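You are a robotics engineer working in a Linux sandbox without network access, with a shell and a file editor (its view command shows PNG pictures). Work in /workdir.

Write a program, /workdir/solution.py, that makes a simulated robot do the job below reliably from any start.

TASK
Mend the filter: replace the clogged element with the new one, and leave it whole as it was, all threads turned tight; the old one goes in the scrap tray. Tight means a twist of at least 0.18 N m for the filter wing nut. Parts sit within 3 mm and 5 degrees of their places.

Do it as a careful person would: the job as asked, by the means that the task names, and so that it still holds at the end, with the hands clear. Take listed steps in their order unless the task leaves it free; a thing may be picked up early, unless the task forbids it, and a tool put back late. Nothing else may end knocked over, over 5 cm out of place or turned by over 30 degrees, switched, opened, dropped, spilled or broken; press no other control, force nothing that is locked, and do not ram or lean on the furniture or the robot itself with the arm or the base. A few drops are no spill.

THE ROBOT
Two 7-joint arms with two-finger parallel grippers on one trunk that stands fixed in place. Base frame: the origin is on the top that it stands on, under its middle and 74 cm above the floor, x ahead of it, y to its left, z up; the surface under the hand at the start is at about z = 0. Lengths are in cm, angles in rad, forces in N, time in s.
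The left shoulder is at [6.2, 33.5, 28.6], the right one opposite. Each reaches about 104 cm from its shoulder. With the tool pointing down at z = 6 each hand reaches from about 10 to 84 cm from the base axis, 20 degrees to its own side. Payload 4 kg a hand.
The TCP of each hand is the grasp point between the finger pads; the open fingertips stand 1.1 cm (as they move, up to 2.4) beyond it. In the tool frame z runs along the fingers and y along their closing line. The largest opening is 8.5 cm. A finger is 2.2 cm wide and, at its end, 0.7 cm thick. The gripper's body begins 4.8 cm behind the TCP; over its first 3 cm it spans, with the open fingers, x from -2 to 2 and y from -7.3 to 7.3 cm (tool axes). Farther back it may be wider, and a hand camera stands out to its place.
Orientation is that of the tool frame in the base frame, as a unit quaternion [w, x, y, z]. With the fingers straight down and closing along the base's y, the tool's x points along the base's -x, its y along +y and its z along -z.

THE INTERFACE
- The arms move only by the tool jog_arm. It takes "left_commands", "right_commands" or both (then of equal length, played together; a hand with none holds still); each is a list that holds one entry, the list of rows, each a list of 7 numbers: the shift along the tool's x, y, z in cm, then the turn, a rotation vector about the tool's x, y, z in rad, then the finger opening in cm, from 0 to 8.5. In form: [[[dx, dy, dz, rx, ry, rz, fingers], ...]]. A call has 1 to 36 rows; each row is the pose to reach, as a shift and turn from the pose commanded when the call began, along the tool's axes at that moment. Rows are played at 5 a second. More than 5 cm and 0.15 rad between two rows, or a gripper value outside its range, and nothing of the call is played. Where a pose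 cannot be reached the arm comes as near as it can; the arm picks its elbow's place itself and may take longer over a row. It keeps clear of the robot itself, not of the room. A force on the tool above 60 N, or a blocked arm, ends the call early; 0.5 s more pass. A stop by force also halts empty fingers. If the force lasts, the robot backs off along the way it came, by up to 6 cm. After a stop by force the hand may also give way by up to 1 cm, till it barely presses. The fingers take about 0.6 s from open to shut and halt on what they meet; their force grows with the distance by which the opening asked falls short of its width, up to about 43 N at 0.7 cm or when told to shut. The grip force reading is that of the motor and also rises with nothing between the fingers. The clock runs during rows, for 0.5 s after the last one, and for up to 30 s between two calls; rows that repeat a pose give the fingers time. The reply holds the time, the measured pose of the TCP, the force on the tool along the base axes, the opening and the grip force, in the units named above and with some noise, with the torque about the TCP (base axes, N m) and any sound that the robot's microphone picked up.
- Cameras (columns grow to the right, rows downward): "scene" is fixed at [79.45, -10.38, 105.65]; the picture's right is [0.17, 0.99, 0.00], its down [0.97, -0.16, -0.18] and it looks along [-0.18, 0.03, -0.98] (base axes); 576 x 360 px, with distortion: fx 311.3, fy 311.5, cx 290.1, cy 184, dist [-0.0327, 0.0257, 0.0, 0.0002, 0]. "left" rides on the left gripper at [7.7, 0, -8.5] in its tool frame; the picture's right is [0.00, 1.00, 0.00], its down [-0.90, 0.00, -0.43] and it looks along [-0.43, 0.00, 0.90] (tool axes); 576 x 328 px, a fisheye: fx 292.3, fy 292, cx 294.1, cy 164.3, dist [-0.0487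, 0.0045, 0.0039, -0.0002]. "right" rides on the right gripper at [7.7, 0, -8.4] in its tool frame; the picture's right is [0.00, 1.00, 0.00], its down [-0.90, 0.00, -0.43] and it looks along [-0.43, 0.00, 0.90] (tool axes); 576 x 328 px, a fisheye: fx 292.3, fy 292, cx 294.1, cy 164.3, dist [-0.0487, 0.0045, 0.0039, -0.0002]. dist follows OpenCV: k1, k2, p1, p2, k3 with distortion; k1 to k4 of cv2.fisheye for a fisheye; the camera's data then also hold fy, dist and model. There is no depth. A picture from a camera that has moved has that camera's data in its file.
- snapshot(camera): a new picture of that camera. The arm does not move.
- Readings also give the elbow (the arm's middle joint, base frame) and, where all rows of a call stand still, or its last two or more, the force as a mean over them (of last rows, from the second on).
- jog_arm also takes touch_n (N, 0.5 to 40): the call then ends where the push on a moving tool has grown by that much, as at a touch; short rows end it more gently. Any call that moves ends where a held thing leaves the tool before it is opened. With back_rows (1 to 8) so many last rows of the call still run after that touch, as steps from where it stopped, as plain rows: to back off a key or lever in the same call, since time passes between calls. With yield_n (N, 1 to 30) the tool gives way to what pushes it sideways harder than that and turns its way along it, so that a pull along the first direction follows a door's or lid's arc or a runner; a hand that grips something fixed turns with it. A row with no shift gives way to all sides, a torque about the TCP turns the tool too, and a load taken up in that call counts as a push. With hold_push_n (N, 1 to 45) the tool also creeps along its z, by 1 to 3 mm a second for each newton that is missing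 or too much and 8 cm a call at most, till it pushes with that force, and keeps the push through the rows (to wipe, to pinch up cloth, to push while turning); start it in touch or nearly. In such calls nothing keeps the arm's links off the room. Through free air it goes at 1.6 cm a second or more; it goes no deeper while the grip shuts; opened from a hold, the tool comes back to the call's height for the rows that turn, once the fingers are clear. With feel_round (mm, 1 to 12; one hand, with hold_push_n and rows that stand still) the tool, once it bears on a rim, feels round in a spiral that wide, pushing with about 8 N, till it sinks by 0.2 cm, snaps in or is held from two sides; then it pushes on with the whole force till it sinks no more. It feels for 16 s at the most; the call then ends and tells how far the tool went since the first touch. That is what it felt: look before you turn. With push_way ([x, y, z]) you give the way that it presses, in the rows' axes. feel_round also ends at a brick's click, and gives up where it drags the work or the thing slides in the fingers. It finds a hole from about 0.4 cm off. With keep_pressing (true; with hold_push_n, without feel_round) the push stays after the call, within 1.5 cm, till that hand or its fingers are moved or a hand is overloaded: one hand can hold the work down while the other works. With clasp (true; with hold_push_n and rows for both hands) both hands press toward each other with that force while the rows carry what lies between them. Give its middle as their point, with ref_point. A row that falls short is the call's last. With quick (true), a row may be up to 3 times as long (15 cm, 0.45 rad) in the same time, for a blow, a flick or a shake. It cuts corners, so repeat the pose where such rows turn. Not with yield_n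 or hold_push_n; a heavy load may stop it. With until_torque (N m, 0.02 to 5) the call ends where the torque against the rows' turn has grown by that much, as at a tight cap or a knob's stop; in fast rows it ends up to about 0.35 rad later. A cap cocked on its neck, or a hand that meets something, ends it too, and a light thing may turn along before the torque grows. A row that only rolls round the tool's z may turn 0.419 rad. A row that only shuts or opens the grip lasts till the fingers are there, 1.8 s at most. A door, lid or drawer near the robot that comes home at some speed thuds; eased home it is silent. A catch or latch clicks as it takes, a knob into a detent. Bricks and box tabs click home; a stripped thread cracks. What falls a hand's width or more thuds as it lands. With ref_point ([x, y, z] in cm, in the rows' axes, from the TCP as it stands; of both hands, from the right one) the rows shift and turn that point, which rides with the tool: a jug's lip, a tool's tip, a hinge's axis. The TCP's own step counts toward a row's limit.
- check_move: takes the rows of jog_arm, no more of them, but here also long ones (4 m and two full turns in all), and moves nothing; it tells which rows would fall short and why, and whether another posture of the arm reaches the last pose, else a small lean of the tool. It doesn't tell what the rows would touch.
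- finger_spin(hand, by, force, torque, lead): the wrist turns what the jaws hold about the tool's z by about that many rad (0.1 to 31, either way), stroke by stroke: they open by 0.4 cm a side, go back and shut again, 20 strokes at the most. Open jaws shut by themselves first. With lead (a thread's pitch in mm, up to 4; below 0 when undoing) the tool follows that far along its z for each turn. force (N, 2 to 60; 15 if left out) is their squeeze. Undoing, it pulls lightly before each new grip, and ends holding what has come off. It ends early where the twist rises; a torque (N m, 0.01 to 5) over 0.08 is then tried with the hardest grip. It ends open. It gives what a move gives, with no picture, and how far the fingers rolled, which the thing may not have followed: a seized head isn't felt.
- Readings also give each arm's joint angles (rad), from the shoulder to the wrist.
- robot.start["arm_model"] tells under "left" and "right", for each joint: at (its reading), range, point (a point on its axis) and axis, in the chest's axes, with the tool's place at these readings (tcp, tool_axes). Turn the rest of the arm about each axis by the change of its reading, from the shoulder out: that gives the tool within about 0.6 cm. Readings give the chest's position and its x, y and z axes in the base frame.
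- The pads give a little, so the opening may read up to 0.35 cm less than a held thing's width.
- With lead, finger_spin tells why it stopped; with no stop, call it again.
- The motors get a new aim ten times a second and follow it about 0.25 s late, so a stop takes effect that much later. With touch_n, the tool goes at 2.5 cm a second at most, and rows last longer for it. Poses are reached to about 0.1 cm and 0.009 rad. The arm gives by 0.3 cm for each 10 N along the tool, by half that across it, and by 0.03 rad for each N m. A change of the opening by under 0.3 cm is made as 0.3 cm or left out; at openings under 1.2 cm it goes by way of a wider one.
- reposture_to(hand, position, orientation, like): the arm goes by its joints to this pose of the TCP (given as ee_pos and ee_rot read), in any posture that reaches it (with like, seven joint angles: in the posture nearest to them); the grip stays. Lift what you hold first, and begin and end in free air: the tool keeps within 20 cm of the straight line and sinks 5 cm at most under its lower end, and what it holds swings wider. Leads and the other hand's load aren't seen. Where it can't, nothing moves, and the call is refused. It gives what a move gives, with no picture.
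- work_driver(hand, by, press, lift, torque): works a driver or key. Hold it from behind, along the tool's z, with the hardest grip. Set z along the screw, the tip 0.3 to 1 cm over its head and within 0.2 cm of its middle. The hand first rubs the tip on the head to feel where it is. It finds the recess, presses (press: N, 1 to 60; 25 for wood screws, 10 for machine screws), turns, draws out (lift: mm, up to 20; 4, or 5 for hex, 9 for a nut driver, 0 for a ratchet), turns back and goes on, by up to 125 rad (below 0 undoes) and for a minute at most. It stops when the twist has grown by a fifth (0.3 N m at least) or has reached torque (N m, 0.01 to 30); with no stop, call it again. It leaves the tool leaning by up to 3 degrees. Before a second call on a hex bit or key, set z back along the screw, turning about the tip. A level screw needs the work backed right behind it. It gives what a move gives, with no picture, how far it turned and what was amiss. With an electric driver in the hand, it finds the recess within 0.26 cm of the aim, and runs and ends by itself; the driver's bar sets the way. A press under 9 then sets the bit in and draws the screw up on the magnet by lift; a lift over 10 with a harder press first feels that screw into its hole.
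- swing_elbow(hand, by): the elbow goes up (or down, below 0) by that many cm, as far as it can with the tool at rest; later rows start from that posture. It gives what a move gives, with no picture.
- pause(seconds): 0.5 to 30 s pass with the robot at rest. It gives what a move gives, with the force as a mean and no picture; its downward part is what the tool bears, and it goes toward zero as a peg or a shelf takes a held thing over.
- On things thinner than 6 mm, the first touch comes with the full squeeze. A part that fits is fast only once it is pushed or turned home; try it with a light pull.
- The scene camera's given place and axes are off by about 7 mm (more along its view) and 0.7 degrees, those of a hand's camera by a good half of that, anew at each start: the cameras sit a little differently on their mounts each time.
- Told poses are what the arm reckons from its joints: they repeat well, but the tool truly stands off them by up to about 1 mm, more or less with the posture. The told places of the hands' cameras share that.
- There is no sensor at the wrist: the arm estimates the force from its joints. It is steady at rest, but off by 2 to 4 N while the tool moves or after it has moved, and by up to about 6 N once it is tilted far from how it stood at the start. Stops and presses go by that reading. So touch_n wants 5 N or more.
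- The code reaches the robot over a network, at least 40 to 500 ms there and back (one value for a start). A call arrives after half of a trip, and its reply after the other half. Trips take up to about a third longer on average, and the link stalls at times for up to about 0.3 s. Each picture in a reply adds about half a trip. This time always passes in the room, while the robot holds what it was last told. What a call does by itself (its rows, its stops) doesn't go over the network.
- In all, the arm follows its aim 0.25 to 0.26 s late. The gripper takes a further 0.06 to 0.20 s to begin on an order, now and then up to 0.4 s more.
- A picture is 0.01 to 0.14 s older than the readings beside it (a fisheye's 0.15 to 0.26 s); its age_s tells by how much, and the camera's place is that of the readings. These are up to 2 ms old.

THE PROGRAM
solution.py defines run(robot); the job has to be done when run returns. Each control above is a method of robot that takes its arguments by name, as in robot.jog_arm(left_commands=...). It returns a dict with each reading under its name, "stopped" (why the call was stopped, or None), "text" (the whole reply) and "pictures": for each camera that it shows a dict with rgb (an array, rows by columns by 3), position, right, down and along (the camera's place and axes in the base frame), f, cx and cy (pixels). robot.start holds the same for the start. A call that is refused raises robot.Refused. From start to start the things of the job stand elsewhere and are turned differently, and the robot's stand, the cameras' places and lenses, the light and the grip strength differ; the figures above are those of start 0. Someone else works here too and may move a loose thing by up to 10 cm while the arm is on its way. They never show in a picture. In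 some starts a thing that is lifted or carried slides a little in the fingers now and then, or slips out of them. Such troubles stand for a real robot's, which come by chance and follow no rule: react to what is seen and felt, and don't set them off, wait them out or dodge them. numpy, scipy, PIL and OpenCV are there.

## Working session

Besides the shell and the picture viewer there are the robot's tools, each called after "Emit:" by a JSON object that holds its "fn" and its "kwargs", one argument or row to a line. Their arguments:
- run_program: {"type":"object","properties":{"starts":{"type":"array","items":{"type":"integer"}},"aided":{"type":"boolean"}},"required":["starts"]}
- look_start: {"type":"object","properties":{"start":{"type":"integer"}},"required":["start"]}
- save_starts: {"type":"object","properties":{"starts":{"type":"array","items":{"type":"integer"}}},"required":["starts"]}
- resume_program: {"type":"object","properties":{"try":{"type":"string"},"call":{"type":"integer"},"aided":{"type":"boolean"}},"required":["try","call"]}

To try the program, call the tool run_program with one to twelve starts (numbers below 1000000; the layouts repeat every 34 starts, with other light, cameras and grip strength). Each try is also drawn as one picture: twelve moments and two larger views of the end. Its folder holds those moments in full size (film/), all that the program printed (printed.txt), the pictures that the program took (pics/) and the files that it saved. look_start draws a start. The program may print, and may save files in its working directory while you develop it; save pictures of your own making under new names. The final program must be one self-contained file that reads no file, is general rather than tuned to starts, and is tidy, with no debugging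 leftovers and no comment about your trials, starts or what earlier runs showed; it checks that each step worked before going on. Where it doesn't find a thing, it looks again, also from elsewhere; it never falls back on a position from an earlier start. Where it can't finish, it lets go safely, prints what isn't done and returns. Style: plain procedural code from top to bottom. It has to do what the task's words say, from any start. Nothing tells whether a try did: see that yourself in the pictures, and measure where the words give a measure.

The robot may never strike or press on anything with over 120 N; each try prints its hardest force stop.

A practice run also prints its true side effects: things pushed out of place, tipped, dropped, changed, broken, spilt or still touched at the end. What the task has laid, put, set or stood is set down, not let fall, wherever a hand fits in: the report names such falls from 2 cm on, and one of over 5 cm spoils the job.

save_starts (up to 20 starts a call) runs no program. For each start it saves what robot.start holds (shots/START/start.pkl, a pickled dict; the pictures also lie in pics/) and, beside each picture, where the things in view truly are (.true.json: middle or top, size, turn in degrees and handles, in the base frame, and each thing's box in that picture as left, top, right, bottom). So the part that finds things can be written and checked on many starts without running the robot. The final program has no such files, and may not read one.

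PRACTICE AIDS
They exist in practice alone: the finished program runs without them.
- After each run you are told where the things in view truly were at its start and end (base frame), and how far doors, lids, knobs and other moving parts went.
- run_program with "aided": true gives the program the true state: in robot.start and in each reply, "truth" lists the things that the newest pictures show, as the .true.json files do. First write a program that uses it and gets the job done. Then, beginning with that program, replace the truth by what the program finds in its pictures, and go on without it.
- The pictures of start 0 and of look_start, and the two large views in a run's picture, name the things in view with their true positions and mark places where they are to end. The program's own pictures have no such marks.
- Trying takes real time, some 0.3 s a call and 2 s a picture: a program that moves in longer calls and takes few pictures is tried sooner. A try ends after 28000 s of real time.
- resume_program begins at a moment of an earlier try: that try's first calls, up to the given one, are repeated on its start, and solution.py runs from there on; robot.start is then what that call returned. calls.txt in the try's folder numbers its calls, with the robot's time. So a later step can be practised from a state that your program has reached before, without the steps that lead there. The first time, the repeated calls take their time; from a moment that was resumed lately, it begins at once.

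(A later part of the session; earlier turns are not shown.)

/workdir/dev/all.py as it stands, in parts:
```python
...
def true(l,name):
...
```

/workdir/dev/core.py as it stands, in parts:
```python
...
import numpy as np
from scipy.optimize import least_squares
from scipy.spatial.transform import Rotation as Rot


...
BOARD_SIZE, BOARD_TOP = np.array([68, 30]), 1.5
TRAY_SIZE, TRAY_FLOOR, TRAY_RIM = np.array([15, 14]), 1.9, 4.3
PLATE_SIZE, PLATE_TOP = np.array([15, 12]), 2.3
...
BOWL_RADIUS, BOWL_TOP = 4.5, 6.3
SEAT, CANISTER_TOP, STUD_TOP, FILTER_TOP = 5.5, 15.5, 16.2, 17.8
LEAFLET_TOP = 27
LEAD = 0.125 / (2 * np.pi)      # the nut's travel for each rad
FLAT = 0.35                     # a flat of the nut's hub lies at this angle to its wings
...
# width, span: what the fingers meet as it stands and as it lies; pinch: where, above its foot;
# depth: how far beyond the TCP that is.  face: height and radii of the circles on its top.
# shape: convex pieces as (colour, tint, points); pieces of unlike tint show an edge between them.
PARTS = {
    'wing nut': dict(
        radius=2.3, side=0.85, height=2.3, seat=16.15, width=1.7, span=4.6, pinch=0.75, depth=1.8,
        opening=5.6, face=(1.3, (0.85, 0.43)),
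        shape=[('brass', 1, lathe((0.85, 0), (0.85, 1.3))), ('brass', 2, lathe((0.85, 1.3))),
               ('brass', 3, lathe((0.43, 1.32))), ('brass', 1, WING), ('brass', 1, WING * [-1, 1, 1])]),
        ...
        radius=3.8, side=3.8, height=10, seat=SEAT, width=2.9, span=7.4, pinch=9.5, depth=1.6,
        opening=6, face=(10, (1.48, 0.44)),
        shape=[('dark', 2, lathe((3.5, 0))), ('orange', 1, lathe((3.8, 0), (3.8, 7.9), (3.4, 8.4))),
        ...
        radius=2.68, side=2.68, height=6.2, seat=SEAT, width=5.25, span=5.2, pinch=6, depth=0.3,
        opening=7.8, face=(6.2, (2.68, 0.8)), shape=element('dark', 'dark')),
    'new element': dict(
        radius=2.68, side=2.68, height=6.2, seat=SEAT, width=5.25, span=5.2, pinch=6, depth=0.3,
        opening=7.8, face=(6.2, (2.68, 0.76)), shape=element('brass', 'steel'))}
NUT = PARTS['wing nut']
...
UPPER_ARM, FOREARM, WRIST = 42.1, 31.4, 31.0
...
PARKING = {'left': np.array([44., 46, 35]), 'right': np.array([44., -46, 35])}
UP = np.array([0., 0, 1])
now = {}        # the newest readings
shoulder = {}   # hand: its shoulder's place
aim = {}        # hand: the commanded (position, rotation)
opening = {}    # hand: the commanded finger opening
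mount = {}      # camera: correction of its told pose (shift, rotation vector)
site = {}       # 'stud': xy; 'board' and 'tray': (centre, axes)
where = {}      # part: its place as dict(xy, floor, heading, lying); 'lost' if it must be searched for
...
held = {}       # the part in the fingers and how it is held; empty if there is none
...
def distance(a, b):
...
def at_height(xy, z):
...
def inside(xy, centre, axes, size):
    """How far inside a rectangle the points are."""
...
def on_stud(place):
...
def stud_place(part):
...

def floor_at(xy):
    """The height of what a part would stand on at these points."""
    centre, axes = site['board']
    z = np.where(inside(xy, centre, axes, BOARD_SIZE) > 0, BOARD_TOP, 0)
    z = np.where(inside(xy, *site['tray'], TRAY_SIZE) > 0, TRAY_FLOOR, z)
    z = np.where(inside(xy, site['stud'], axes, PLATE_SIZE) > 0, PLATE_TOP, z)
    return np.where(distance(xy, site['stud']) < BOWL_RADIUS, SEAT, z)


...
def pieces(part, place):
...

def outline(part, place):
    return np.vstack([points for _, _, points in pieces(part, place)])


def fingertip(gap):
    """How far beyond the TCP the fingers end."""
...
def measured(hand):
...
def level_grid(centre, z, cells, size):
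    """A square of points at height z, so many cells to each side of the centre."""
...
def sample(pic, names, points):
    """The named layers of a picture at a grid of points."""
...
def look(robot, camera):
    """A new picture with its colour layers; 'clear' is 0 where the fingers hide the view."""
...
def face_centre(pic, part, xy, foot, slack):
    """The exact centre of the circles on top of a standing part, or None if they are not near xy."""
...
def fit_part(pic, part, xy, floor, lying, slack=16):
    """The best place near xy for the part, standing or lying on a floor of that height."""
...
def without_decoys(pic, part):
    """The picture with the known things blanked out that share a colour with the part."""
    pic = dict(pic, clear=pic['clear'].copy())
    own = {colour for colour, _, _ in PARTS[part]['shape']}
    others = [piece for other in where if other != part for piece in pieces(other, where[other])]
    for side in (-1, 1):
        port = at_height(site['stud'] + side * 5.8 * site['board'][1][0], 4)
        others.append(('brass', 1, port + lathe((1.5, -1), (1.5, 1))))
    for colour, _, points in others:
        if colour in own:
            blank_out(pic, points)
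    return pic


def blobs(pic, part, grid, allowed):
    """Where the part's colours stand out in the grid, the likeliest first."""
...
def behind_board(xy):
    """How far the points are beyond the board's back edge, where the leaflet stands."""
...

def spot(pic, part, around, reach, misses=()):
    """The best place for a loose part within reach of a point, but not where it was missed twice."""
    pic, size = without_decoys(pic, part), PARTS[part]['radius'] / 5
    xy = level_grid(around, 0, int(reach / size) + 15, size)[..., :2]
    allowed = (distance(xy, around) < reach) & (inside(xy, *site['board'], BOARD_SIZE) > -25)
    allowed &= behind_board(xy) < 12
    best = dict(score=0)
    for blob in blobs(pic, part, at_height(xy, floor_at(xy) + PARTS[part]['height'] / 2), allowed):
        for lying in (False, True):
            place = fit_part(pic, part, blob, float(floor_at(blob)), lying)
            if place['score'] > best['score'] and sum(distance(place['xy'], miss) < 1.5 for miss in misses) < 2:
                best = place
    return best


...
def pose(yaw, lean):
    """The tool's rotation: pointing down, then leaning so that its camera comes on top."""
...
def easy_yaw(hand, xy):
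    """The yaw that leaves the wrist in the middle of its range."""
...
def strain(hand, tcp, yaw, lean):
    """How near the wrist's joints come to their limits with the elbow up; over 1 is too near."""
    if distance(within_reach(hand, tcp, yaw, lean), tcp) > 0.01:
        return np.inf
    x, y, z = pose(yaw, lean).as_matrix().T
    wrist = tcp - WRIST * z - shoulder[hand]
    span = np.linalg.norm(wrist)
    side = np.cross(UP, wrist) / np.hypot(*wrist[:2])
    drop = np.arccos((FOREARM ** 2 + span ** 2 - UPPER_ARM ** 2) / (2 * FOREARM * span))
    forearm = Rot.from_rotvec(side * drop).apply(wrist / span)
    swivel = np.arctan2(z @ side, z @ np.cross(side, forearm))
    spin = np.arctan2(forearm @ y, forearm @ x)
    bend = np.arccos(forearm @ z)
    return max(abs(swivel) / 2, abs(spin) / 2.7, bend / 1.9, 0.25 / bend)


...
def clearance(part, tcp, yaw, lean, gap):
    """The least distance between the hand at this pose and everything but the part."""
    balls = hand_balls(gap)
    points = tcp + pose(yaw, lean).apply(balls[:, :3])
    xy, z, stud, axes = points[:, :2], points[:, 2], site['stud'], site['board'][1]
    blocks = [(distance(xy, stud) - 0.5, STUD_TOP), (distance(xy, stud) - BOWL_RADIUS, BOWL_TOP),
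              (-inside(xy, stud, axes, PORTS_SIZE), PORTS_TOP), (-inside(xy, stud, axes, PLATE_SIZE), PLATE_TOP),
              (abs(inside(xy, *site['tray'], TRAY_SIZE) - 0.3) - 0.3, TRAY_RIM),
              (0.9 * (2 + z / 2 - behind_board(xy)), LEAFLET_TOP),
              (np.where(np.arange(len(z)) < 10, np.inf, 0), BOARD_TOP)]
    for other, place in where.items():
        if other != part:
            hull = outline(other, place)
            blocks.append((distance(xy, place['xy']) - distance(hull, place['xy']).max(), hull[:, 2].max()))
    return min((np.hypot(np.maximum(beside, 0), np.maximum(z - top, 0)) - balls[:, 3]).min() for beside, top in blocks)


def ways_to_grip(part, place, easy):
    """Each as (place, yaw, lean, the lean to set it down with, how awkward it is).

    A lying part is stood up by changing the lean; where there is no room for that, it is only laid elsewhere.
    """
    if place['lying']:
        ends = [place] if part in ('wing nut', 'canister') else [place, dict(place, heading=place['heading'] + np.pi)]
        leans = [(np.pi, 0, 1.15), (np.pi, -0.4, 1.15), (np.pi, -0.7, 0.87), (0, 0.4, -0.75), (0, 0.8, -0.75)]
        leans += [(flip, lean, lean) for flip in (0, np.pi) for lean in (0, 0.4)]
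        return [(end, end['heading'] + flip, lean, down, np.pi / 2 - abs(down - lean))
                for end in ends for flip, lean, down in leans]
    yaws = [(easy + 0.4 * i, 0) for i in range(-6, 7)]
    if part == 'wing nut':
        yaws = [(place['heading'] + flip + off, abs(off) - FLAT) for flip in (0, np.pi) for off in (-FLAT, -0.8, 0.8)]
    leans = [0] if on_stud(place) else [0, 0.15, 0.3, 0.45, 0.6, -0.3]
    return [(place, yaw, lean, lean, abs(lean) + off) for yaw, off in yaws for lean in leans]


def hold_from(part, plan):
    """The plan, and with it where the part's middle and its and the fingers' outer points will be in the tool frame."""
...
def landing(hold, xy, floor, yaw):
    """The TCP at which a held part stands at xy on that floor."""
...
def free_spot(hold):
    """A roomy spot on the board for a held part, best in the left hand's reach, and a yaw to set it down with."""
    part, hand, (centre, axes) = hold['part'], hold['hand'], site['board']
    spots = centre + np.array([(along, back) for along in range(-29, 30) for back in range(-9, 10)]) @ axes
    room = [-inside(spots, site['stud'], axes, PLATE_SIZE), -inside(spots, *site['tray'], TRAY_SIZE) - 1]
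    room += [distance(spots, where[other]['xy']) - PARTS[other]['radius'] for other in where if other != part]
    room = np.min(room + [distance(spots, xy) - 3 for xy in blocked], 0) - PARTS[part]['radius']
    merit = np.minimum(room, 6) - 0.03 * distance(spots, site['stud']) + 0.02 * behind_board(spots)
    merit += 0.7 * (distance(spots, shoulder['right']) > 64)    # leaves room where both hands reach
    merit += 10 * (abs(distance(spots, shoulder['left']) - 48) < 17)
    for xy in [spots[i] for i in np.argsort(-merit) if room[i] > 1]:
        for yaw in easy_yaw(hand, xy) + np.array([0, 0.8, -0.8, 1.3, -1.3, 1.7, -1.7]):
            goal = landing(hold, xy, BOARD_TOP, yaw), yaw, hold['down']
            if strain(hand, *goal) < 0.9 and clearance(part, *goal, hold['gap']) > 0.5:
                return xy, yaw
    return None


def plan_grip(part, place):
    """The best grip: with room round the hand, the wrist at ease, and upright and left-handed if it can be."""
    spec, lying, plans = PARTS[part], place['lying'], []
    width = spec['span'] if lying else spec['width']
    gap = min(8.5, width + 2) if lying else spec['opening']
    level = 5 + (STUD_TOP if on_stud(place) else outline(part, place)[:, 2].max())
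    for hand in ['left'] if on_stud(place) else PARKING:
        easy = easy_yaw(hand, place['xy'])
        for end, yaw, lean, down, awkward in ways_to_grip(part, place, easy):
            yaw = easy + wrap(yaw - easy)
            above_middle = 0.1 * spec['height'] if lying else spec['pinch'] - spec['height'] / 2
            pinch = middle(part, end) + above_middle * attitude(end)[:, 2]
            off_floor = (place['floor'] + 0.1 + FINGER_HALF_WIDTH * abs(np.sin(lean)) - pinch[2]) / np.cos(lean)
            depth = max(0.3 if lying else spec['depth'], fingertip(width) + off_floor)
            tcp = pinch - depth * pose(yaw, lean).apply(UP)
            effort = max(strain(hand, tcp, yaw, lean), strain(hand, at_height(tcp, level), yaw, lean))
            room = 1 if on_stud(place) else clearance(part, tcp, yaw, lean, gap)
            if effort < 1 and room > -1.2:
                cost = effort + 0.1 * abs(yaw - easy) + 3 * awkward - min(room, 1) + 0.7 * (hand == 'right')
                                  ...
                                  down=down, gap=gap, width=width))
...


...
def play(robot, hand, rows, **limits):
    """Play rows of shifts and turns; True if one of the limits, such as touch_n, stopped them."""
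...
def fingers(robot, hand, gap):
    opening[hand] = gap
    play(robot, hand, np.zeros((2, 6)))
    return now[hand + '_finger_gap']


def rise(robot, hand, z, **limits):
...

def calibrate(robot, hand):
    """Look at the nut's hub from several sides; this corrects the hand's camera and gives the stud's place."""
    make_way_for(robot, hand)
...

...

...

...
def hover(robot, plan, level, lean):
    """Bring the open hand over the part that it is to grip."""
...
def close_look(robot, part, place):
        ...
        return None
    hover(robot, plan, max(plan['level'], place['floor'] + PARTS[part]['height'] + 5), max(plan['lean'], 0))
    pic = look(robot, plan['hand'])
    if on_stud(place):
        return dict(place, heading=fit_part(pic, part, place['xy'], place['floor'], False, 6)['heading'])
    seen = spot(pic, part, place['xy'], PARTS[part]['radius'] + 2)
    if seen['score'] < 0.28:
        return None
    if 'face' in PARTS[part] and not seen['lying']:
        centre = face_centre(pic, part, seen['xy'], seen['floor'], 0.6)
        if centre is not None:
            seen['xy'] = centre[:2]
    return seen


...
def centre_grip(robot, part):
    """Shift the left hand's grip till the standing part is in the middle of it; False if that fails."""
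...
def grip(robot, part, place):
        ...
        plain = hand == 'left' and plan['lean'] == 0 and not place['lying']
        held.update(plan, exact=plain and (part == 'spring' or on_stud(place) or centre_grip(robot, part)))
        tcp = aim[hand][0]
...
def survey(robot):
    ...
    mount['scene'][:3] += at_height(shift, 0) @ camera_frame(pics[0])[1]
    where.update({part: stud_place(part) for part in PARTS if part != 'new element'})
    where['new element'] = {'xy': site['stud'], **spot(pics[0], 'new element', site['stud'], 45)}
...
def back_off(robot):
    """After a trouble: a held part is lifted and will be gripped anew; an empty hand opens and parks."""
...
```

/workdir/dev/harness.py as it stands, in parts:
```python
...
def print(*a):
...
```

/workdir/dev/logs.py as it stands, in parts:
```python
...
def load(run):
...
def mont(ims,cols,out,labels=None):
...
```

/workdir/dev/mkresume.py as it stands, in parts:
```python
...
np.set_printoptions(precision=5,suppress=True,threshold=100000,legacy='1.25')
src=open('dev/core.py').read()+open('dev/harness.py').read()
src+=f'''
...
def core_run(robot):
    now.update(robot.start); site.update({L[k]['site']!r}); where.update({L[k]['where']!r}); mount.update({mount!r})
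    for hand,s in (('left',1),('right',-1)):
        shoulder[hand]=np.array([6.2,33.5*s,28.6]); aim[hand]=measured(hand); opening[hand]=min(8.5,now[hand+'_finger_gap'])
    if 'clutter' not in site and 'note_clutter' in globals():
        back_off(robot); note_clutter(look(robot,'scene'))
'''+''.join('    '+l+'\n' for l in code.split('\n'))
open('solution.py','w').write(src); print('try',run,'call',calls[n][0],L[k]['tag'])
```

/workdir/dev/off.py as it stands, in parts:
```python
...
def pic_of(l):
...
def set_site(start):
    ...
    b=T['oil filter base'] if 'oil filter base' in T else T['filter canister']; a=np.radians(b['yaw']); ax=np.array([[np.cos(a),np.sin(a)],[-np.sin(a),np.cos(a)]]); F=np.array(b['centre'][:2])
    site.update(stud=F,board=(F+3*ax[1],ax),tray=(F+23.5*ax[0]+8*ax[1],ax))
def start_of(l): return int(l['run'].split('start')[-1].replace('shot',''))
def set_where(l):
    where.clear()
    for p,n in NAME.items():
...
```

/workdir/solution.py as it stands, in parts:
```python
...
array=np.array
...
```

```bash
cd /workdir && python3 - <<'E'
import json,numpy as np
for i in range(34):
    T={}
    for cam in ('scene','left','right'):
        for t in json.load(open(f'shots/{i}/pics/000_{cam}.true.json'))['things']:
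            if 'centre' in t: T[t['name']]=t
    b=T.get('oil filter base') or T['filter canister']; a=np.radians(b['yaw']); ax=np.array([[np.cos(a),np.sin(a)],[-np.sin(a),np.cos(a)]]); c=np.array(b['centre'][:2])+3*ax[1]
    l=T.get('oil filter leaflet')
    if l: print(i,c.round(1),b['yaw'],'leaf',l['centre'],'rel',np.round(ax@(np.array(l['centre'][:2])-c),1),'dyaw',(l['yaw']-b['yaw']+180)%360-180,l['size'],[n for n in T if 'filter' not in n and n not in('scrap tray','new element')])
    else: print(i,c.round(1),'none',list(T))
E
```

```text
0 [53.5 -7. ] 90.0 leaf [22.6, -1.7, 13.3] rel [ 5.3 30.9] dyaw -11.0 [42.0, 19.3, 26.5] []
1 [47.  18.5] 180.0 leaf [45.1, -14.2, 13.3] rel [ 1.9 32.7] dyaw 4.0 [42.0, 19.3, 26.5] []
2 [53.5 -7. ] 90.0 leaf [25.3, 5.2, 13.3] rel [12.2 28.2] dyaw 5.0 [42.0, 19.3, 26.5] []
3 [42.8 -2.5] 135.0 leaf [24.7, -23.6, 13.3] rel [-2.1 27.7] dyaw -2.0 [42.0, 19.3, 26.5] []
4 [57.  23.5] 180.0 leaf [62.0, -10.1, 13.3] rel [-5.  33.6] dyaw -16.0 [42.0, 19.3, 26.5] []
5 [53.5  3. ] 90.0 leaf [20.5, -3.7, 13.3] rel [-6.7 33. ] dyaw -2.0 [42.0, 19.3, 26.5] []
6 [53.5  3. ] 90.0 leaf [25.6, 14.8, 13.3] rel [11.8 27.9] dyaw -3.0 [42.0, 19.3, 26.5] []
7 [46.3  1.1] 135.0 leaf [27.2, -26.2, 13.3] rel [-5.8 32.8] dyaw -3.0 [42.0, 19.3, 26.5] []
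8 [42.8  4.6] 135.0 leaf [23.4, -20.2, 13.3] rel [-3.8 31.2] dyaw -13.0 [42.0, 19.3, 26.5] []
9 [53.5 -7. ] 90.0 leaf [21.8, 3.6, 13.3] rel [10.6 31.7] dyaw -7.0 [42.0, 19.3, 26.5] []
10 [49.9 -2.5] 135.0 leaf [32.7, -31.4, 13.3] rel [-8.3 32.6] dyaw 9.0 [42.0, 19.3, 26.5] []
11 [53.5  3. ] 90.0 leaf [22.8, -5.0, 13.3] rel [-8.  30.7] dyaw 7.0 [42.0, 19.3, 26.5] []
12 [49.9 -2.5] 135.0 leaf [33.7, -32.4, 13.3] rel [-9.7 32.6] dyaw -13.0 [42.0, 19.3, 26.5] []
13 [49.9 -2.5] 135.0 leaf [35.8, -32.6, 13.3] rel [-11.3  31.2] dyaw 3.0 [42.0, 19.3, 26.5] []
14 [53.5 -7. ] 90.0 leaf [20.6, 2.4, 13.3] rel [ 9.4 32.9] dyaw 11.0 [42.0, 19.3, 26.5] []
15 [48.5 -2. ] 90.0 leaf [20.6, 4.4, 13.3] rel [ 6.4 27.9] dyaw 3.0 [42.0, 19.3, 26.5] []
16 [53.5  3. ] 90.0 leaf [19.9, -3.4, 13.3] rel [-6.4 33.6] dyaw 10.0 [42.0, 19.3, 26.5] []
17 [49.9 -2.5] 135.0 leaf [27.0, -23.1, 13.3] rel [ 1.6 30.7] dyaw 13.0 [42.0, 19.3, 26.5] []
18 [53.5 -7. ] 90.0 leaf [21.4, -2.7, 13.3] rel [ 4.3 32.1] dyaw 9.0 [42.0, 19.3, 26.5] []
19 [53.5 13. ] 90.0 leaf [20.1, 4.3, 13.3] rel [-8.7 33.4] dyaw -13.0 [42.0, 19.3, 26.5] []
20 [46.3 -6. ] 135.0 leaf [20.0, -20.7, 13.3] rel [ 8.2 29. ] dyaw 2.0 [42.0, 19.3, 26.5] []
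21 [49.9 -2.5] 135.0 leaf [29.9, -28.9, 13.3] rel [-4.5 32.8] dyaw -12.0 [42.0, 19.3, 26.5] []
22 [53.5 -7. ] 90.0 leaf [19.8, -0.6, 13.3] rel [ 6.4 33.7] dyaw 4.0 [42.0, 19.3, 26.5] []
23 [49.9 -2.5] 135.0 leaf [21.4, -19.5, 13.3] rel [ 8.1 32.1] dyaw -4.0 [42.0, 19.3, 26.5] []
24 [49.9 -2.5] 135.0 leaf [24.4, -25.1, 13.3] rel [ 2.1 34. ] dyaw -7.0 [42.0, 19.3, 26.5] []
25 [53.5  3. ] 90.0 leaf [21.4, -1.5, 13.3] rel [-4.5 32.1] dyaw 0.0 [42.0, 19.3, 26.5] []
26 [48.5 -2. ] 90.0 leaf [16.9, -4.2, 13.3] rel [-2.2 31.6] dyaw 2.0 [42.0, 19.3, 26.5] []
27 [52.  18.5] 180.0 leaf [53.2, -15.7, 13.3] rel [-1.2 34.2] dyaw 19.0 [42.0, 19.3, 26.5] []
28 [53.5 -7. ] 90.0 leaf [19.5, -5.1, 13.3] rel [ 1.9 34. ] dyaw -7.0 [42.0, 19.3, 26.5] []
29 [49.9 -2.5] 135.0 leaf [21.7, -20.6, 13.3] rel [ 7.1 32.7] dyaw -8.0 [42.0, 19.3, 26.5] []
30 [49.9 -2.5] 135.0 leaf [20.9, -18.5, 13.3] rel [ 9.2 31.8] dyaw -2.0 [42.0, 19.3, 26.5] []
31 [53.5 -7. ] 90.0 leaf [21.7, 4.8, 13.3] rel [11.8 31.8] dyaw -10.0 [42.0, 19.3, 26.5] []
32 [52.  18.5] 180.0 leaf [53.9, -15.8, 13.3] rel [-1.9 34.3] dyaw -13.0 [42.0, 19.3, 26.5] []
33 [42.8 -2.5] 135.0 leaf [21.5, -21.1, 13.3] rel [ 1.9 28.2] dyaw -3.0 [42.0, 19.3, 26.5] []
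```

```bash
cd /workdir && cp dev/core.py dev/core_v2.py && python3 - <<'E'
s=open('dev/core.py').read()
def rep(a,b,n=1):
    global s
    assert s.count(a)==n,(a,s.count(a))
    s=s.replace(a,b)
rep("from scipy.optimize import least_squares\n","from scipy.optimize import least_squares\nfrom scipy.spatial import KDTree\n")
rep("site = {}       # 'stud': xy; 'board' and 'tray': (centre, axes)","site = {}       # 'stud': xy; 'board' and 'tray': (centre, axes); 'clutter': the covered table behind the board")
# floor_at with tops
rep('''def floor_at(xy):
    """The height of what a part would stand on at these points."""''','''def floor_at(part, xy):
    """The height of what the part would stand on at these points."""''')
rep('''    return np.where(distance(xy, site['stud']) < BOWL_RADIUS, SEAT, z)
''','''    z = np.where(distance(xy, site['stud']) < BOWL_RADIUS, SEAT, z)
    for other, place in where.items():
        if other != part and 'deck' in PARTS[other] and on_stud(place):
            z = np.where(distance(xy, site['stud']) < PARTS[other]['radius'], np.maximum(z, SEAT + PARTS[other]['deck']), z)
    return z
''')
rep("opening=6, face=(10, (1.48, 0.44)),","opening=6, deck=8.4, face=(10, (1.48, 0.44)),")
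rep("opening=7.8, face=(6.2, (2.68, 0.8))","opening=7.8, deck=6.2, face=(6.2, (2.68, 0.8))")
rep("opening=7.8, face=(6.2, (2.68, 0.76))","opening=7.8, deck=6.2, face=(6.2, (2.68, 0.76))")
rep("# depth: how far beyond the TCP that is.  face: height and radii of the circles on its top.",
    "# depth: how far beyond the TCP that is.  face: height and radii of the circles on its top.\n# deck: height of a flat top on which a dropped part may come to rest.")
# spot
rep('''    allowed = (distance(xy, around) < reach) & (inside(xy, *site['board'], BOARD_SIZE) > -25)
    allowed &= behind_board(xy) < 12
    best = dict(score=0)
    for blob in blobs(pic, part, at_height(xy, floor_at(xy) + PARTS[part]['height'] / 2), allowed):
        for lying in (False, True):
            place = fit_part(pic, part, blob, float(floor_at(blob)), lying)
            if place['score']''','''    allowed = (distance(xy, around) < reach) & (inside(xy, *site['board'], BOARD_SIZE) > -25)
    allowed &= site['clutter'].query(xy)[0] > 1
    best = dict(score=0)
    for blob in blobs(pic, part, at_height(xy, floor_at(part, xy) + PARTS[part]['height'] / 2), allowed):
        for lying in (False, True):
            place = settle(pic, part, blob, lying)
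            if place['score']''')
rep('''def spot(pic, part, around, reach, misses=()):''','''def settle(pic, part, xy, lying):
    """The part's place near xy on the floor that is there; the circles on its top confirm a standing one."""
    place = fit_part(pic, part, xy, float(floor_at(part, xy)), lying)
    if floor_at(part, place['xy']) != place['floor']:
        place = fit_part(pic, part, place['xy'], float(floor_at(part, place['xy'])), lying)
    if 'face' in PARTS[part] and not lying:
        centre = face_centre(pic, part, place['xy'], place['floor'], 0.6)
        if centre is not None:
            place.update(xy=centre[:2], score=1.25 * place['score'])
    return place


def spot(pic, part, around, reach, misses=()):''')
rep('''    seen = spot(pic, part, place['xy'], PARTS[part]['radius'] + 2)
    if seen['score'] < 0.28:
        return None
    if 'face' in PARTS[part] and not seen['lying']:
        centre = face_centre(pic, part, seen['xy'], seen['floor'], 0.6)
        if centre is not None:
            seen['xy'] = centre[:2]
    return seen
''','''    seen = spot(pic, part, place['xy'], PARTS[part]['radius'] + 2)
    return seen if seen['score'] > 0.28 else None
''')
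rep('''    hover(robot, plan, max(plan['level'], place['floor'] + PARTS[part]['height'] + 5), max(plan['lean'], 0))
''','''    level = max(plan['level'], place['floor'] + PARTS[part]['height'] + 5, (FILTER_TOP + 4) * (plan['lean'] < 0))
    hover(robot, plan, level, max(plan['lean'], 0))
''')
# strain
rep('''    """How near the wrist's joints come to their limits with the elbow up; over 1 is too near."""''',
    '''    """How near the wrist's joints come to their limits, and the upper arm to the leaflet; over 1 is too near."""''')
rep('''    return max(abs(swivel) / 2, abs(spin) / 2.7, bend / 1.9, 0.25 / bend)''','''    elbow_rise = max(wrist[2] - FOREARM * forearm[2], 1)
    return max(abs(swivel) / 2, abs(spin) / 2.7, bend / 1.9, 0.25 / bend, 11 / elbow_rise)''')
# clearance
rep('''              (0.9 * (2 + z / 2 - behind_board(xy)), LEAFLET_TOP),''','''              (0.9 * site['clutter'].query(xy - np.outer(z * LEAFLET_SLANT, axes[1]))[0] - 0.7, LEAFLET_TOP),''')
rep("LEAFLET_TOP = 27\n","LEAFLET_TOP, LEAFLET_SLANT = 27, 0.5\n")
rep('''    for other, place in where.items():
        if other != part:
            hull = outline(other, place)
            blocks.append((distance(xy, place['xy']) - distance(hull, place['xy']).max(), hull[:, 2].max()))
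''','''    for _, _, hull in other_pieces(part):
        blocks.append((distance(xy, hull.mean(0)) - distance(hull, hull.mean(0)).max(), hull[:, 2].max()))
''')
rep('''    others = [piece for other in where if other != part for piece in pieces(other, where[other])]
''','''    others = other_pieces(part)
''')
rep('''def outline(part, place):''','''def other_pieces(part):
    return [piece for other in where if other != part for piece in pieces(other, where[other])]


def outline(part, place):''')
# nut pick lean
rep('''                for end in ends for flip, lean, down in leans]''','''                for end in ends for flip, lean, down in leans if lean == 0 or part != 'wing nut']''')
rep("if effort < 1 and room > -1.2:","if effort < 1 and room > -1.8:")
# fingers
rep('''    opening[hand] = gap
    play(robot, hand, np.zeros((2, 6)))
    return now[hand + '_finger_gap']''','''    opening[hand] = gap
    now.update(robot.jog_arm(**{hand + '_commands': [[[0, 0, 0, 0, 0, 0, gap]] * 2]}))
    if now['stopped']:
        aim[hand] = measured(hand)
    return now[hand + '_finger_gap']''')
# clutter
rep('''def calibrate(robot, hand):''','''def note_clutter(pic):
    """Note where the picture shows no bare table behind the board; the leaflet stands there."""
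    grid = level_grid(site['board'][0], 0, 70, 1)
    covered = cv2.medianBlur(sample(pic, ['green'], grid), 3) < 0.5
    site['clutter'] = KDTree(grid[covered & (behind_board(grid[..., :2]) > 3), :2])


def calibrate(robot, hand):''')
rep('''    where.update({part: stud_place(part) for part in PARTS if part != 'new element'})''','''    note_clutter(dict(pics[0], fix=mount['scene']))
    where.update({part: stud_place(part) for part in PARTS if part != 'new element'})''')
rep('''        held.update(plan, exact=plain and (part == 'spring' or on_stud(place) or centre_grip(robot, part)))''',
    '''        held.update(plan, exact=plain and (part in ('spring', 'old element') or on_stud(place) or centre_grip(robot, part)))''')
open('dev/core.py','w').write(s)
E
cat dev/all.py; ls runs/020_start9 runs/020_start13 2>&1 | head -30
```

```text
import sys,glob,os,pickle; sys.path.insert(0,'/workdir/dev')
from logs import *
def runs(pref=('015_','016_')):
    out=[]
    for d in sorted(glob.glob('/workdir/runs/*')):
        n=os.path.basename(d)
        if n.startswith(tuple(pref)) and os.path.exists(d+'/log.pkl'): out+=load(n)
    return out
def true(l,name):
    for t in l['truth'] or []:
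        if t['name']==name and 'centre' in t: return t
import json, numpy as np
def shots(rng=range(34)):
    out=[]
    for i in rng:
        s=pickle.load(open(f'/workdir/shots/{i}/start.pkl','rb'))
        for cam,pic in s['pictures'].items():
            out.append(dict(run=f'shot{i}',tag='start',cam=cam,pic=pic,truth=json.load(open(f'/workdir/shots/{i}/pics/000_{cam}.true.json'))['things'],gap=8.5))
    return out
runs/020_start13:
calls.txt
film
film.png
log.pkl
out.txt
pics
printed.txt
solution.py

runs/020_start9:
calls.txt
film
film.png
log.pkl
out.txt
pics
printed.txt
solution.py
```

```bash
cd /workdir && cat > dev/t_clutter.py <<'E'
import sys; sys.path.insert(0,'dev')
from off import *
ims=[];labs=[]
for d in sorted(glob.glob('runs/020*')+glob.glob('runs/019*')):
    L=load(os.path.basename(d)); st=start_of(L[0]); site.update(L[-1]['site']); l=L[0]; pic=pic_of(l)
    pic['fix']=[x for x in L if x['cam']=='scene'][-1]['pic']['fix']
    note_clutter(pic)
    c=site['board'][0]; g=level_grid(c,0,140,0.5); im=np.uint8(sample(pic,['rgb'],g)).copy()
    px=lambda xy:tuple(np.int32((np.asarray(xy)[:2]-c)[::-1]*2+140).tolist())
    for p in site['clutter'].data: im[px(p)[::-1]]=(255,0,255)
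    t=[t for t in json.load(open(f'shots/{st%34}/pics/000_scene.true.json'))['things'] if 'leaflet' in t['name']]
    if t:
        t=t[0];a=np.radians(t['yaw']);ax=np.array([[np.cos(a),np.sin(a)],[-np.sin(a),np.cos(a)]])
        cv2.polylines(im,[np.array([px(np.array(t['centre'][:2])+np.array([u*21,v*9.65])@ax) for u,v in((1,1),(1,-1),(-1,-1),(-1,1))])],True,(0,255,255),1)
    ims.append(im);labs.append(st)
mont(ims,6,'dev/a.png',labs)
E
python3 dev/t_clutter.py
```

```text
(no output)
```

View /workdir/dev/a.png

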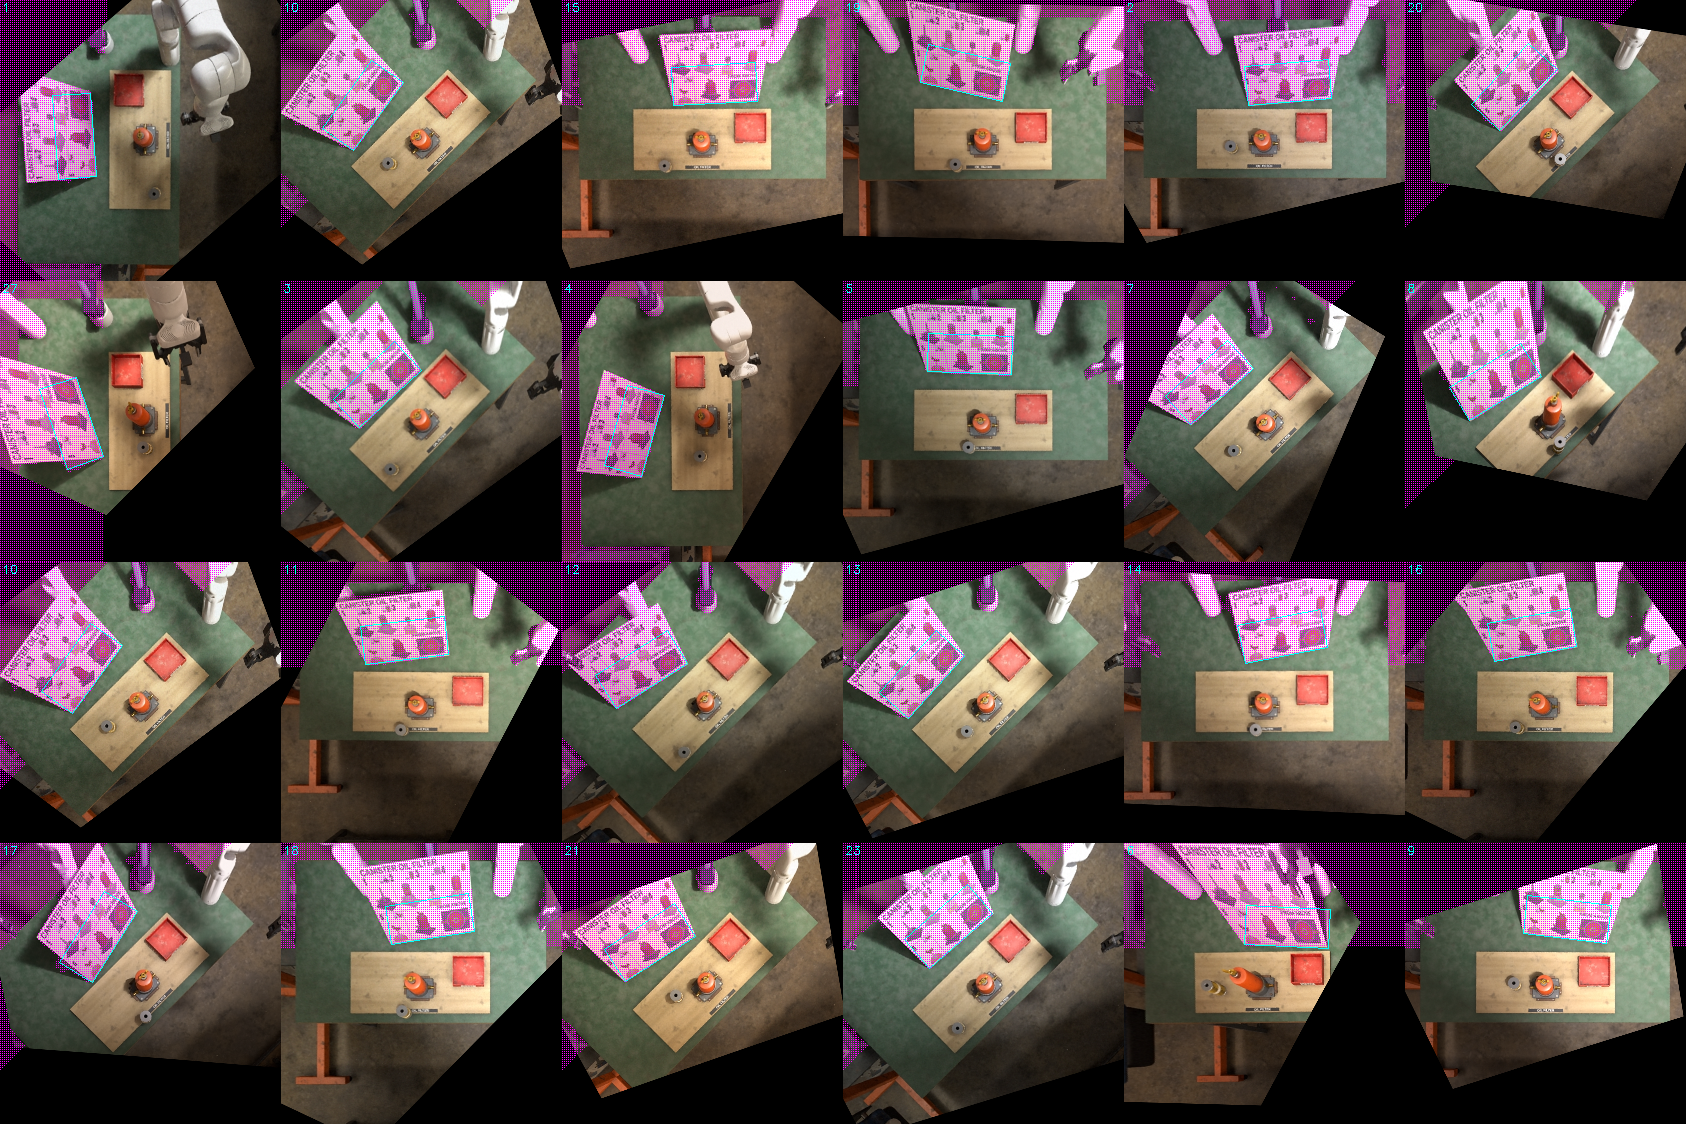

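```bash
cd /workdir && python3 - <<'E'
s=open('dev/off.py').read()
s=s.replace("tray=(F+23.5*ax[0]+8*ax[1],ax))\n","""tray=(F+23.5*ax[0]+8*ax[1],ax))
    t=T['oil filter leaflet']; a=np.radians(t['yaw']); lx=np.array([[np.cos(a),np.sin(a)],[-np.sin(a),np.cos(a)]])
    site['clutter']=KDTree(np.array(t['centre'][:2])+np.array([(u,v) for u in range(-22,23) for v in np.arange(-9.6,25)])@lx)
""")
open('dev/off.py','w').write(s)
s=open('dev/t_plan.py').read().replace('floor_at(xy)','floor_at(part,xy)');open('dev/t_plan.py','w').write(s)
s=open('dev/mkresume.py').read().replace("site.update({L[k]['site']!r})","site.update({ {a:b for a,b in L[k]['site'].items() if a!='clutter'}!r})")
s=s.replace("""    if 'clutter' not in site and 'note_clutter' in globals():
        back_off(robot); note_clutter(look(robot,'scene'))
""","""    site['clutter']=KDTree({clutter!r})
""").replace("src=open('dev/core.py')","""sys.path.insert(0,'dev'); import off,logs
l0=logs.load(run)[0]; off.site.update(L[-1]['site']); p0=off.pic_of(l0); p0['fix']=mount['scene']; off.note_clutter(p0)
clutter=off.site['clutter'].data; clutter=clutter[off.behind_board(clutter)<25].round(1).tolist()
src=open('dev/core.py')""")
open('dev/mkresume.py','w').write(s)
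E
python3 dev/t_plan.py 200 | tail -40; cat dev/t_can.py | head -30
```

```text
17 wing nut True [40.71 -1.03] 49 47 [7.54 8.43] 1.3 1.5
21 wing nut True [37.8  -1.88] 47 45 [ 8.99 11.09] 1.5 1.5
('canister', False, 'ok') 10
('canister', True, 'far') 10
('canister', True, 'ok') 12
('canister', True, 'relay') 1
('new element', False, 'ok') 23
('new element', True, 'far') 9
('new element', True, 'ok') 12
('old element', False, 'ok') 19
('old element', True, 'far') 9
('old element', True, 'ok') 14
('spring', False, 'ok') 17
('spring', True, 'far') 8
('spring', True, 'ok') 12
('wing nut', False, 'ok') 19
('wing nut', True, 'far') 10
('wing nut', True, 'noplan') 2
('wing nut', True, 'relay') 13
29.401948928833008 0.556532621383667
import sys; sys.path.insert(0,'dev')
from off import *
from logs import *
import random
L=[l for l in runs(('017_','018_','019_')) if true(l,'filter canister')]
random.seed(1)
def vis(l):
    t=true(l,'filter canister'); p=pic_of(l); px=project(p,np.array(t['centre'])); h,w=p['rgb'].shape[:2]
    return 40<px[0]<w-40 and 40<px[1]<h-60 and (l['cam']=='scene' or distance(t['centre'],l['tcp'])<20)
ly=[l for l in L if true(l,'filter canister')['tilt']>80 and true(l,'filter canister')['tilt']<100]
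seen=set(); LY=[]
for l in ly:
    k=(l['run'],tuple(np.round(np.array(l['tcp'])/3)),l['cam'])
    if k not in seen and vis(l): seen.add(k); LY.append(l)
st=[l for l in L if true(l,'filter canister')['tilt']<5 and abs(true(l,'filter canister')['centre'][2]-6.5)<0.3 and 'stud' in l['site']]
random.shuffle(st); ST=[l for l in st[:120] if vis(l)][:40]
SH=[l for l in shots(range(0,34,2)) if l['cam']=='scene']
models={'old':PARTS['canister']['shape'],
 'A':[('orange',1,lathe((3.8,0),(3.8,7.9),(3.4,8.4))),('steel',2,lathe((1.48,8.4),(1.48,10))),('steel',3,lathe((0.44,10.1)))],
 'B':[('dark',2,lathe((3.5,-0.1))),('orange',1,lathe((3.8,0),(3.8,7.9),(3.4,8.4))),('steel',2,lathe((1.48,8.4),(1.48,10))),('steel',3,lathe((0.44,10.1)))],
 'C':[('dark',2,lathe((3.5,-0.1))),('orange',1,lathe((3.8,0),(3.8,7.9))),('orange',3,lathe((3.8,7.9),(3.4,8.4))),('steel',2,lathe((1.48,8.4),(1.48,10))),('steel',3,lathe((0.44,10.1)))]}
P=[(l,pic_of(l)) for l in LY]; Q=[(l,pic_of(l)) for l in ST]; R=[(l,pic_of(l)) for l in SH]
for name,m in models.items():
    PARTS['canister']['shape']=m; print(name)
    o=[]
    for l,p in P:
        t=true(l,'filter canister'); a=fit_part(p,'canister',np.array(t['centre'][:2]),t['centre'][2]-3.8,True)
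        b=match(p,'canister',a,[a['heading']+np.pi],14,56); s=fit_part(p,'canister',np.array(t['centre'][:2]),1.5,False)
        o.append('%s %.1f/%.2f/%.2f/%.2f'%(l['cam'][0],distance(a['xy'],t['centre']),a['score'],b['score'],s['score']))
    print(' lying err/score/flip/stand',o)
```

```bash
cd /workdir && cat > dev/t_up.py <<'E'
import sys; sys.path.insert(0,'dev')
from off import *
shoulder.update(left=np.array([6.2,33.5,28.6]),right=np.array([6.2,-33.5,28.6]))
part='wing nut'
for st in (0,1,3,4,5,10,15,19,20,27):
    set_site(st); where.clear(); c,ax=site['board']
    where['canister']=stud_place('canister')
    place=dict(xy=c+12*ax[1]*0-15*ax[0],floor=1.5,lying=True,heading=0.)
    for hand in PARKING:
      for down in (1.15,1.0):
        hold=hold_from(part,dict(hand=hand,place=place,tcp=at_height(place['xy'],1.6+fingertip(4.6)),yaw=np.pi,lean=0,down=down,gap=6.6,width=4.6))
        n=[0,0,0];offs=[];ds=[]
        for al in range(-29,30,3):
          for b in range(-9,10,3):
            xy=c+np.array([al,b])@ax
            if min(-inside(xy,site['stud'],ax,PLATE_SIZE),-inside(xy,*site['tray'],TRAY_SIZE)-1)<3.3: continue
            n[0]+=1; a=bb=False
            for off in np.arange(-2.4,2.5,0.4):
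                yaw=easy_yaw(hand,xy)+off; g=landing(hold,xy,1.5,yaw),yaw,down
                if strain(hand,*g)<0.9:
                    a=True
                    if clearance(part,*g,6.6)>0.5: bb=True; offs.append(round(off,1)); ds.append(distance(xy,shoulder['left']))
            n[1]+=a;n[2]+=bb
        print(st,hand,down,n,sorted(set(float(o) for o in offs)),(round(min(ds)),round(max(ds))) if ds else '')
E
python3 dev/t_up.py
```

```text
0 left 1.15 [62, 4, 1] [0.8] (76, 76)
0 left 1.0 [62, 35, 14] [-1.2, 0.4, 0.8, 1.2, 1.6] (57, 88)
0 right 1.15 [62, 1, 0] [] 
0 right 1.0 [62, 10, 10] [-1.6, -1.2, -0.8, 1.6] (58, 89)
1 left 1.15 [62, 0, 0] [] 
1 left 1.0 [62, 26, 26] [-1.6, -1.2, -0.8, 0.8, 1.2] (56, 74)
1 right 1.15 [62, 4, 0] [] 
1 right 1.0 [62, 35, 8] [-1.2, -0.4, 0.4, 0.8] (23, 71)
3 left 1.15 [62, 0, 0] [] 
3 left 1.0 [62, 41, 29] [-1.2, -0.8, 0.8, 1.2] (66, 78)
3 right 1.15 [62, 0, 0] [] 
3 right 1.0 [62, 10, 9] [-1.6, -1.2, 1.2, 1.6] (66, 81)
4 left 1.15 [62, 1, 1] [-0.8] (76, 76)
4 left 1.0 [62, 44, 34] [-1.2, -0.8, 0.8, 1.2] (65, 80)
4 right 1.15 [62, 2, 0] [] 
4 right 1.0 [62, 18, 7] [-1.2, -0.8, -0.4] (48, 76)
5 left 1.15 [62, 3, 1] [0.8] (76, 76)
5 left 1.0 [62, 40, 24] [-1.6, -0.8, 0.8, 1.2] (56, 80)
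5 right 1.15 [62, 0, 0] [] 
5 right 1.0 [62, 8, 7] [-0.8, 1.2, 1.6] (57, 82)
10 left 1.15 [62, 3, 1] [0.8] (76, 76)
10 left 1.0 [62, 30, 18] [-0.8, -0.4, 0.4, 0.8] (72, 87)
10 right 1.15 [62, 0, 0] [] 
10 right 1.0 [62, 31, 23] [-1.6, 0.8, 1.2, 1.6] (68, 87)
15 left 1.15 [62, 3, 0] [] 
15 left 1.0 [62, 37, 19] [-1.6, -0.8, 0.8, 1.2] (56, 80)
15 right 1.15 [62, 1, 0] [] 
15 right 1.0 [62, 5, 5] [-1.2, -0.8, 0.8] (52, 56)
19 left 1.15 [62, 0, 0] [] 
19 left 1.0 [62, 35, 32] [-1.6, -1.2, 0.8, 1.2, 1.6] (56, 75)
19 right 1.15 [62, 0, 0] [] 
19 right 1.0 [62, 15, 10] [-1.2, 1.2, 1.6] (59, 73)
20 left 1.15 [62, 3, 2] [-0.8, 0.8] (76, 76)
20 left 1.0 [62, 33, 17] [-0.8, 0.8] (71, 80)
20 right 1.15 [62, 0, 0] [] 
20 right 1.0 [62, 15, 13] [-1.6, -1.2, 1.2, 1.6] (73, 86)
27 left 1.15 [62, 3, 3] [-0.8, 0.8] (76, 76)
27 left 1.0 [62, 36, 33] [-1.2, -0.8, 0.8, 1.2] (62, 79)
27 right 1.15 [62, 1, 0] [] 
27 right 1.0 [62, 27, 9] [-1.2, -0.8, -0.4, 0.4] (25, 78)
```

```bash
cd /workdir && cat > dev/t_up2.py <<'E'
import sys; sys.path.insert(0,'dev')
from off import *
shoulder.update(left=np.array([6.2,33.5,28.6]),right=np.array([6.2,-33.5,28.6]))
def terms(hand,tcp,yaw,lean):
    x, y, z = pose(yaw, lean).as_matrix().T
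    wrist = tcp - WRIST * z - shoulder[hand]
    span = np.linalg.norm(wrist)
    if span>73: return None
    side = np.cross(UP, wrist) / np.hypot(*wrist[:2])
    drop = np.arccos((FOREARM ** 2 + span ** 2 - UPPER_ARM ** 2) / (2 * FOREARM * span))
    forearm = Rot.from_rotvec(side * drop).apply(wrist / span)
    return np.array([np.arctan2(z @ side, z @ np.cross(side, forearm)),np.arctan2(forearm @ y, forearm @ x),np.arccos(forearm @ z),wrist[2]-FOREARM*forearm[2],span])
for d in (35,45,55,62,70):
    xy=shoulder['left'][:2]+[d,0]
    for off in (0.4,0.8,1.2,1.6,2.0):
        print(d,off,terms('left',at_height(xy,3.5),np.pi+off,1.15),terms('left',at_height(xy,24),np.pi+off,1.15))
E
python3 dev/t_up2.py; grep -h "pic\|!!" runs/019_start*/out.txt | grep -o "q ([^)]*)" | tr -d 'q()' | awk '{a=$5<0?-$5:$5; if(a>1.2) print}' | sort -k5 -n | sed -n '1,6p;$p'
```

```text
35 0.4 [ 2.07 -2.12  1.61  2.04 18.87] [ 1.86 -3.13  1.15 39.46 16.32]
35 0.8 [ 1.63 -2.65  1.13 15.87 28.29] [ 1.31  2.86  1.2  38.39 26.66]
35 1.2 [ 1.14 -3.1   1.13 18.93 38.24] [ 0.99  2.71  1.39 36.   37.05]
35 1.6 [ 0.81  2.95  1.31 18.03 47.31] [ 0.78  2.65  1.61 32.83 46.35]
35 2.0 [ 0.58  2.87  1.54 15.54 54.81] [ 0.6   2.67  1.84 29.29 53.99]
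45 0.4 [ 2.32 -2.66  1.55 13.26 25.19] [ 2.14  2.97  1.04 38.91 23.35]
45 0.8 [ 1.74 -2.95  1.17 18.5  34.73] [ 1.48  2.7   1.15 36.96 33.41]
45 1.2 [ 1.22  2.95  1.21 18.43 45.36] [ 1.1   2.54  1.38 33.61 44.36]
45 1.6 [ 0.88  2.74  1.44 15.34 55.27] [ 0.87  2.47  1.67 29.04 54.45]
45 2.0 [ 0.65  2.67  1.75 10.41 63.56] [ 0.71  2.47  1.98 23.45 62.85]
55 0.4 [ 2.43 -2.98  1.32 18.17 33.37] [ 2.21  2.81  0.9  37.3  32.  ]
55 0.8 [ 1.78  3.04  1.13 18.82 42.57] [ 1.54  2.52  1.09 34.62 41.5 ]
55 1.2 [ 1.25  2.7   1.26 16.12 53.41] [ 1.16  2.34  1.39 30.03 52.56]
55 1.6 [ 0.93  2.49  1.58 10.22 63.81] [ 0.95  2.24  1.76 23.25 63.1 ]
55 2.0 [ 0.81  2.3   2.06 -1.66 72.63] [ 0.92  2.09  2.21 11.87 72.01]
62 0.4 [ 2.44  3.14  1.15 18.96 39.59] [ 2.19  2.7   0.8  35.59 38.44]
62 0.8 [ 1.76  2.84  1.08 17.73 48.53] [ 1.53  2.37  1.05 32.32 47.59]
62 1.2 [ 1.24  2.5   1.29 13.22 59.4 ] [ 1.17  2.19  1.4  26.53 58.64]
62 1.6 [ 0.98  2.25  1.7   3.66 70.01] [ 1.02  2.02  1.85 16.61 69.37]
62 2.0 None None
70 0.4 [ 2.41  2.97  0.97 18.11 46.97] [ 2.11  2.53  0.7  32.97 46.01]
70 0.8 [ 1.7   2.6   1.02 15.17 55.64] [ 1.48  2.18  1.01 28.83 54.82]
70 1.2 [ 1.22  2.24  1.34  7.87 66.48] [ 1.17  1.97  1.44 20.8  65.8 ]
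70 1.6 None None
70 2.0 None None
 0.73 0.77 -0.72 1.97 1.31 0.86 0.99
 0.73 0.77 -0.72 1.97 1.31 0.86 0.99
```

```bash
cd /workdir && python3 - <<'E'
s=open('dev/core.py').read()
def rep(a,b,n=1):
    global s
    assert s.count(a)==n,(a,s.count(a))
    s=s.replace(a,b)
rep('''    for xy in [spots[i] for i in np.argsort(-merit) if room[i] > 1]:
        for yaw in easy_yaw(hand, xy) + np.array([0, 0.8, -0.8, 1.3, -1.3, 1.7, -1.7]):
            goal = landing(hold, xy, BOARD_TOP, yaw), yaw, hold['down']
            if strain(hand, *goal) < 0.9 and''','''    turns = np.array([0, 0.8, -0.8, 1, -1, 1.2, -1.2, 1.45, -1.45, 1.7, -1.7])
    if hold['place']['lying'] and np.cos(hold['yaw'] - hold['place']['heading']) > 0:
        turns = turns[::-1]     # turns it towards the way that it can be stood up from
    for xy in [spots[i] for i in np.argsort(-merit) if room[i] > 1]:
        for yaw in easy_yaw(hand, xy) + turns:
            goal = landing(hold, xy, BOARD_TOP, yaw), yaw, hold['down']
            if strain(hand, *goal) < 0.97 and''')
open('dev/core.py','w').write(s)
E
python3 dev/t_plan.py 300 | tail -40
```

```text
17 wing nut True [40.71 -1.03] 49 47 [7.54 8.43] 1.3 1.5
21 wing nut True [37.8  -1.88] 47 45 [ 8.99 11.09] 1.5 1.5
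('canister', False, 'ok') 21
('canister', True, 'far') 4
('canister', True, 'ok') 28
('canister', True, 'relay') 1
('new element', False, 'ok') 34
('new element', True, 'far') 5
('new element', True, 'ok') 21
('old element', False, 'ok') 30
('old element', True, 'far') 4
('old element', True, 'ok') 28
('spring', False, 'ok') 27
('spring', True, 'far') 7
('spring', True, 'ok') 28
('wing nut', False, 'ok') 30
('wing nut', True, 'far') 7
('wing nut', True, 'noplan') 2
('wing nut', True, 'ok') 20
('wing nut', True, 'relay') 3
31.37992811203003 0.45470619201660156
```

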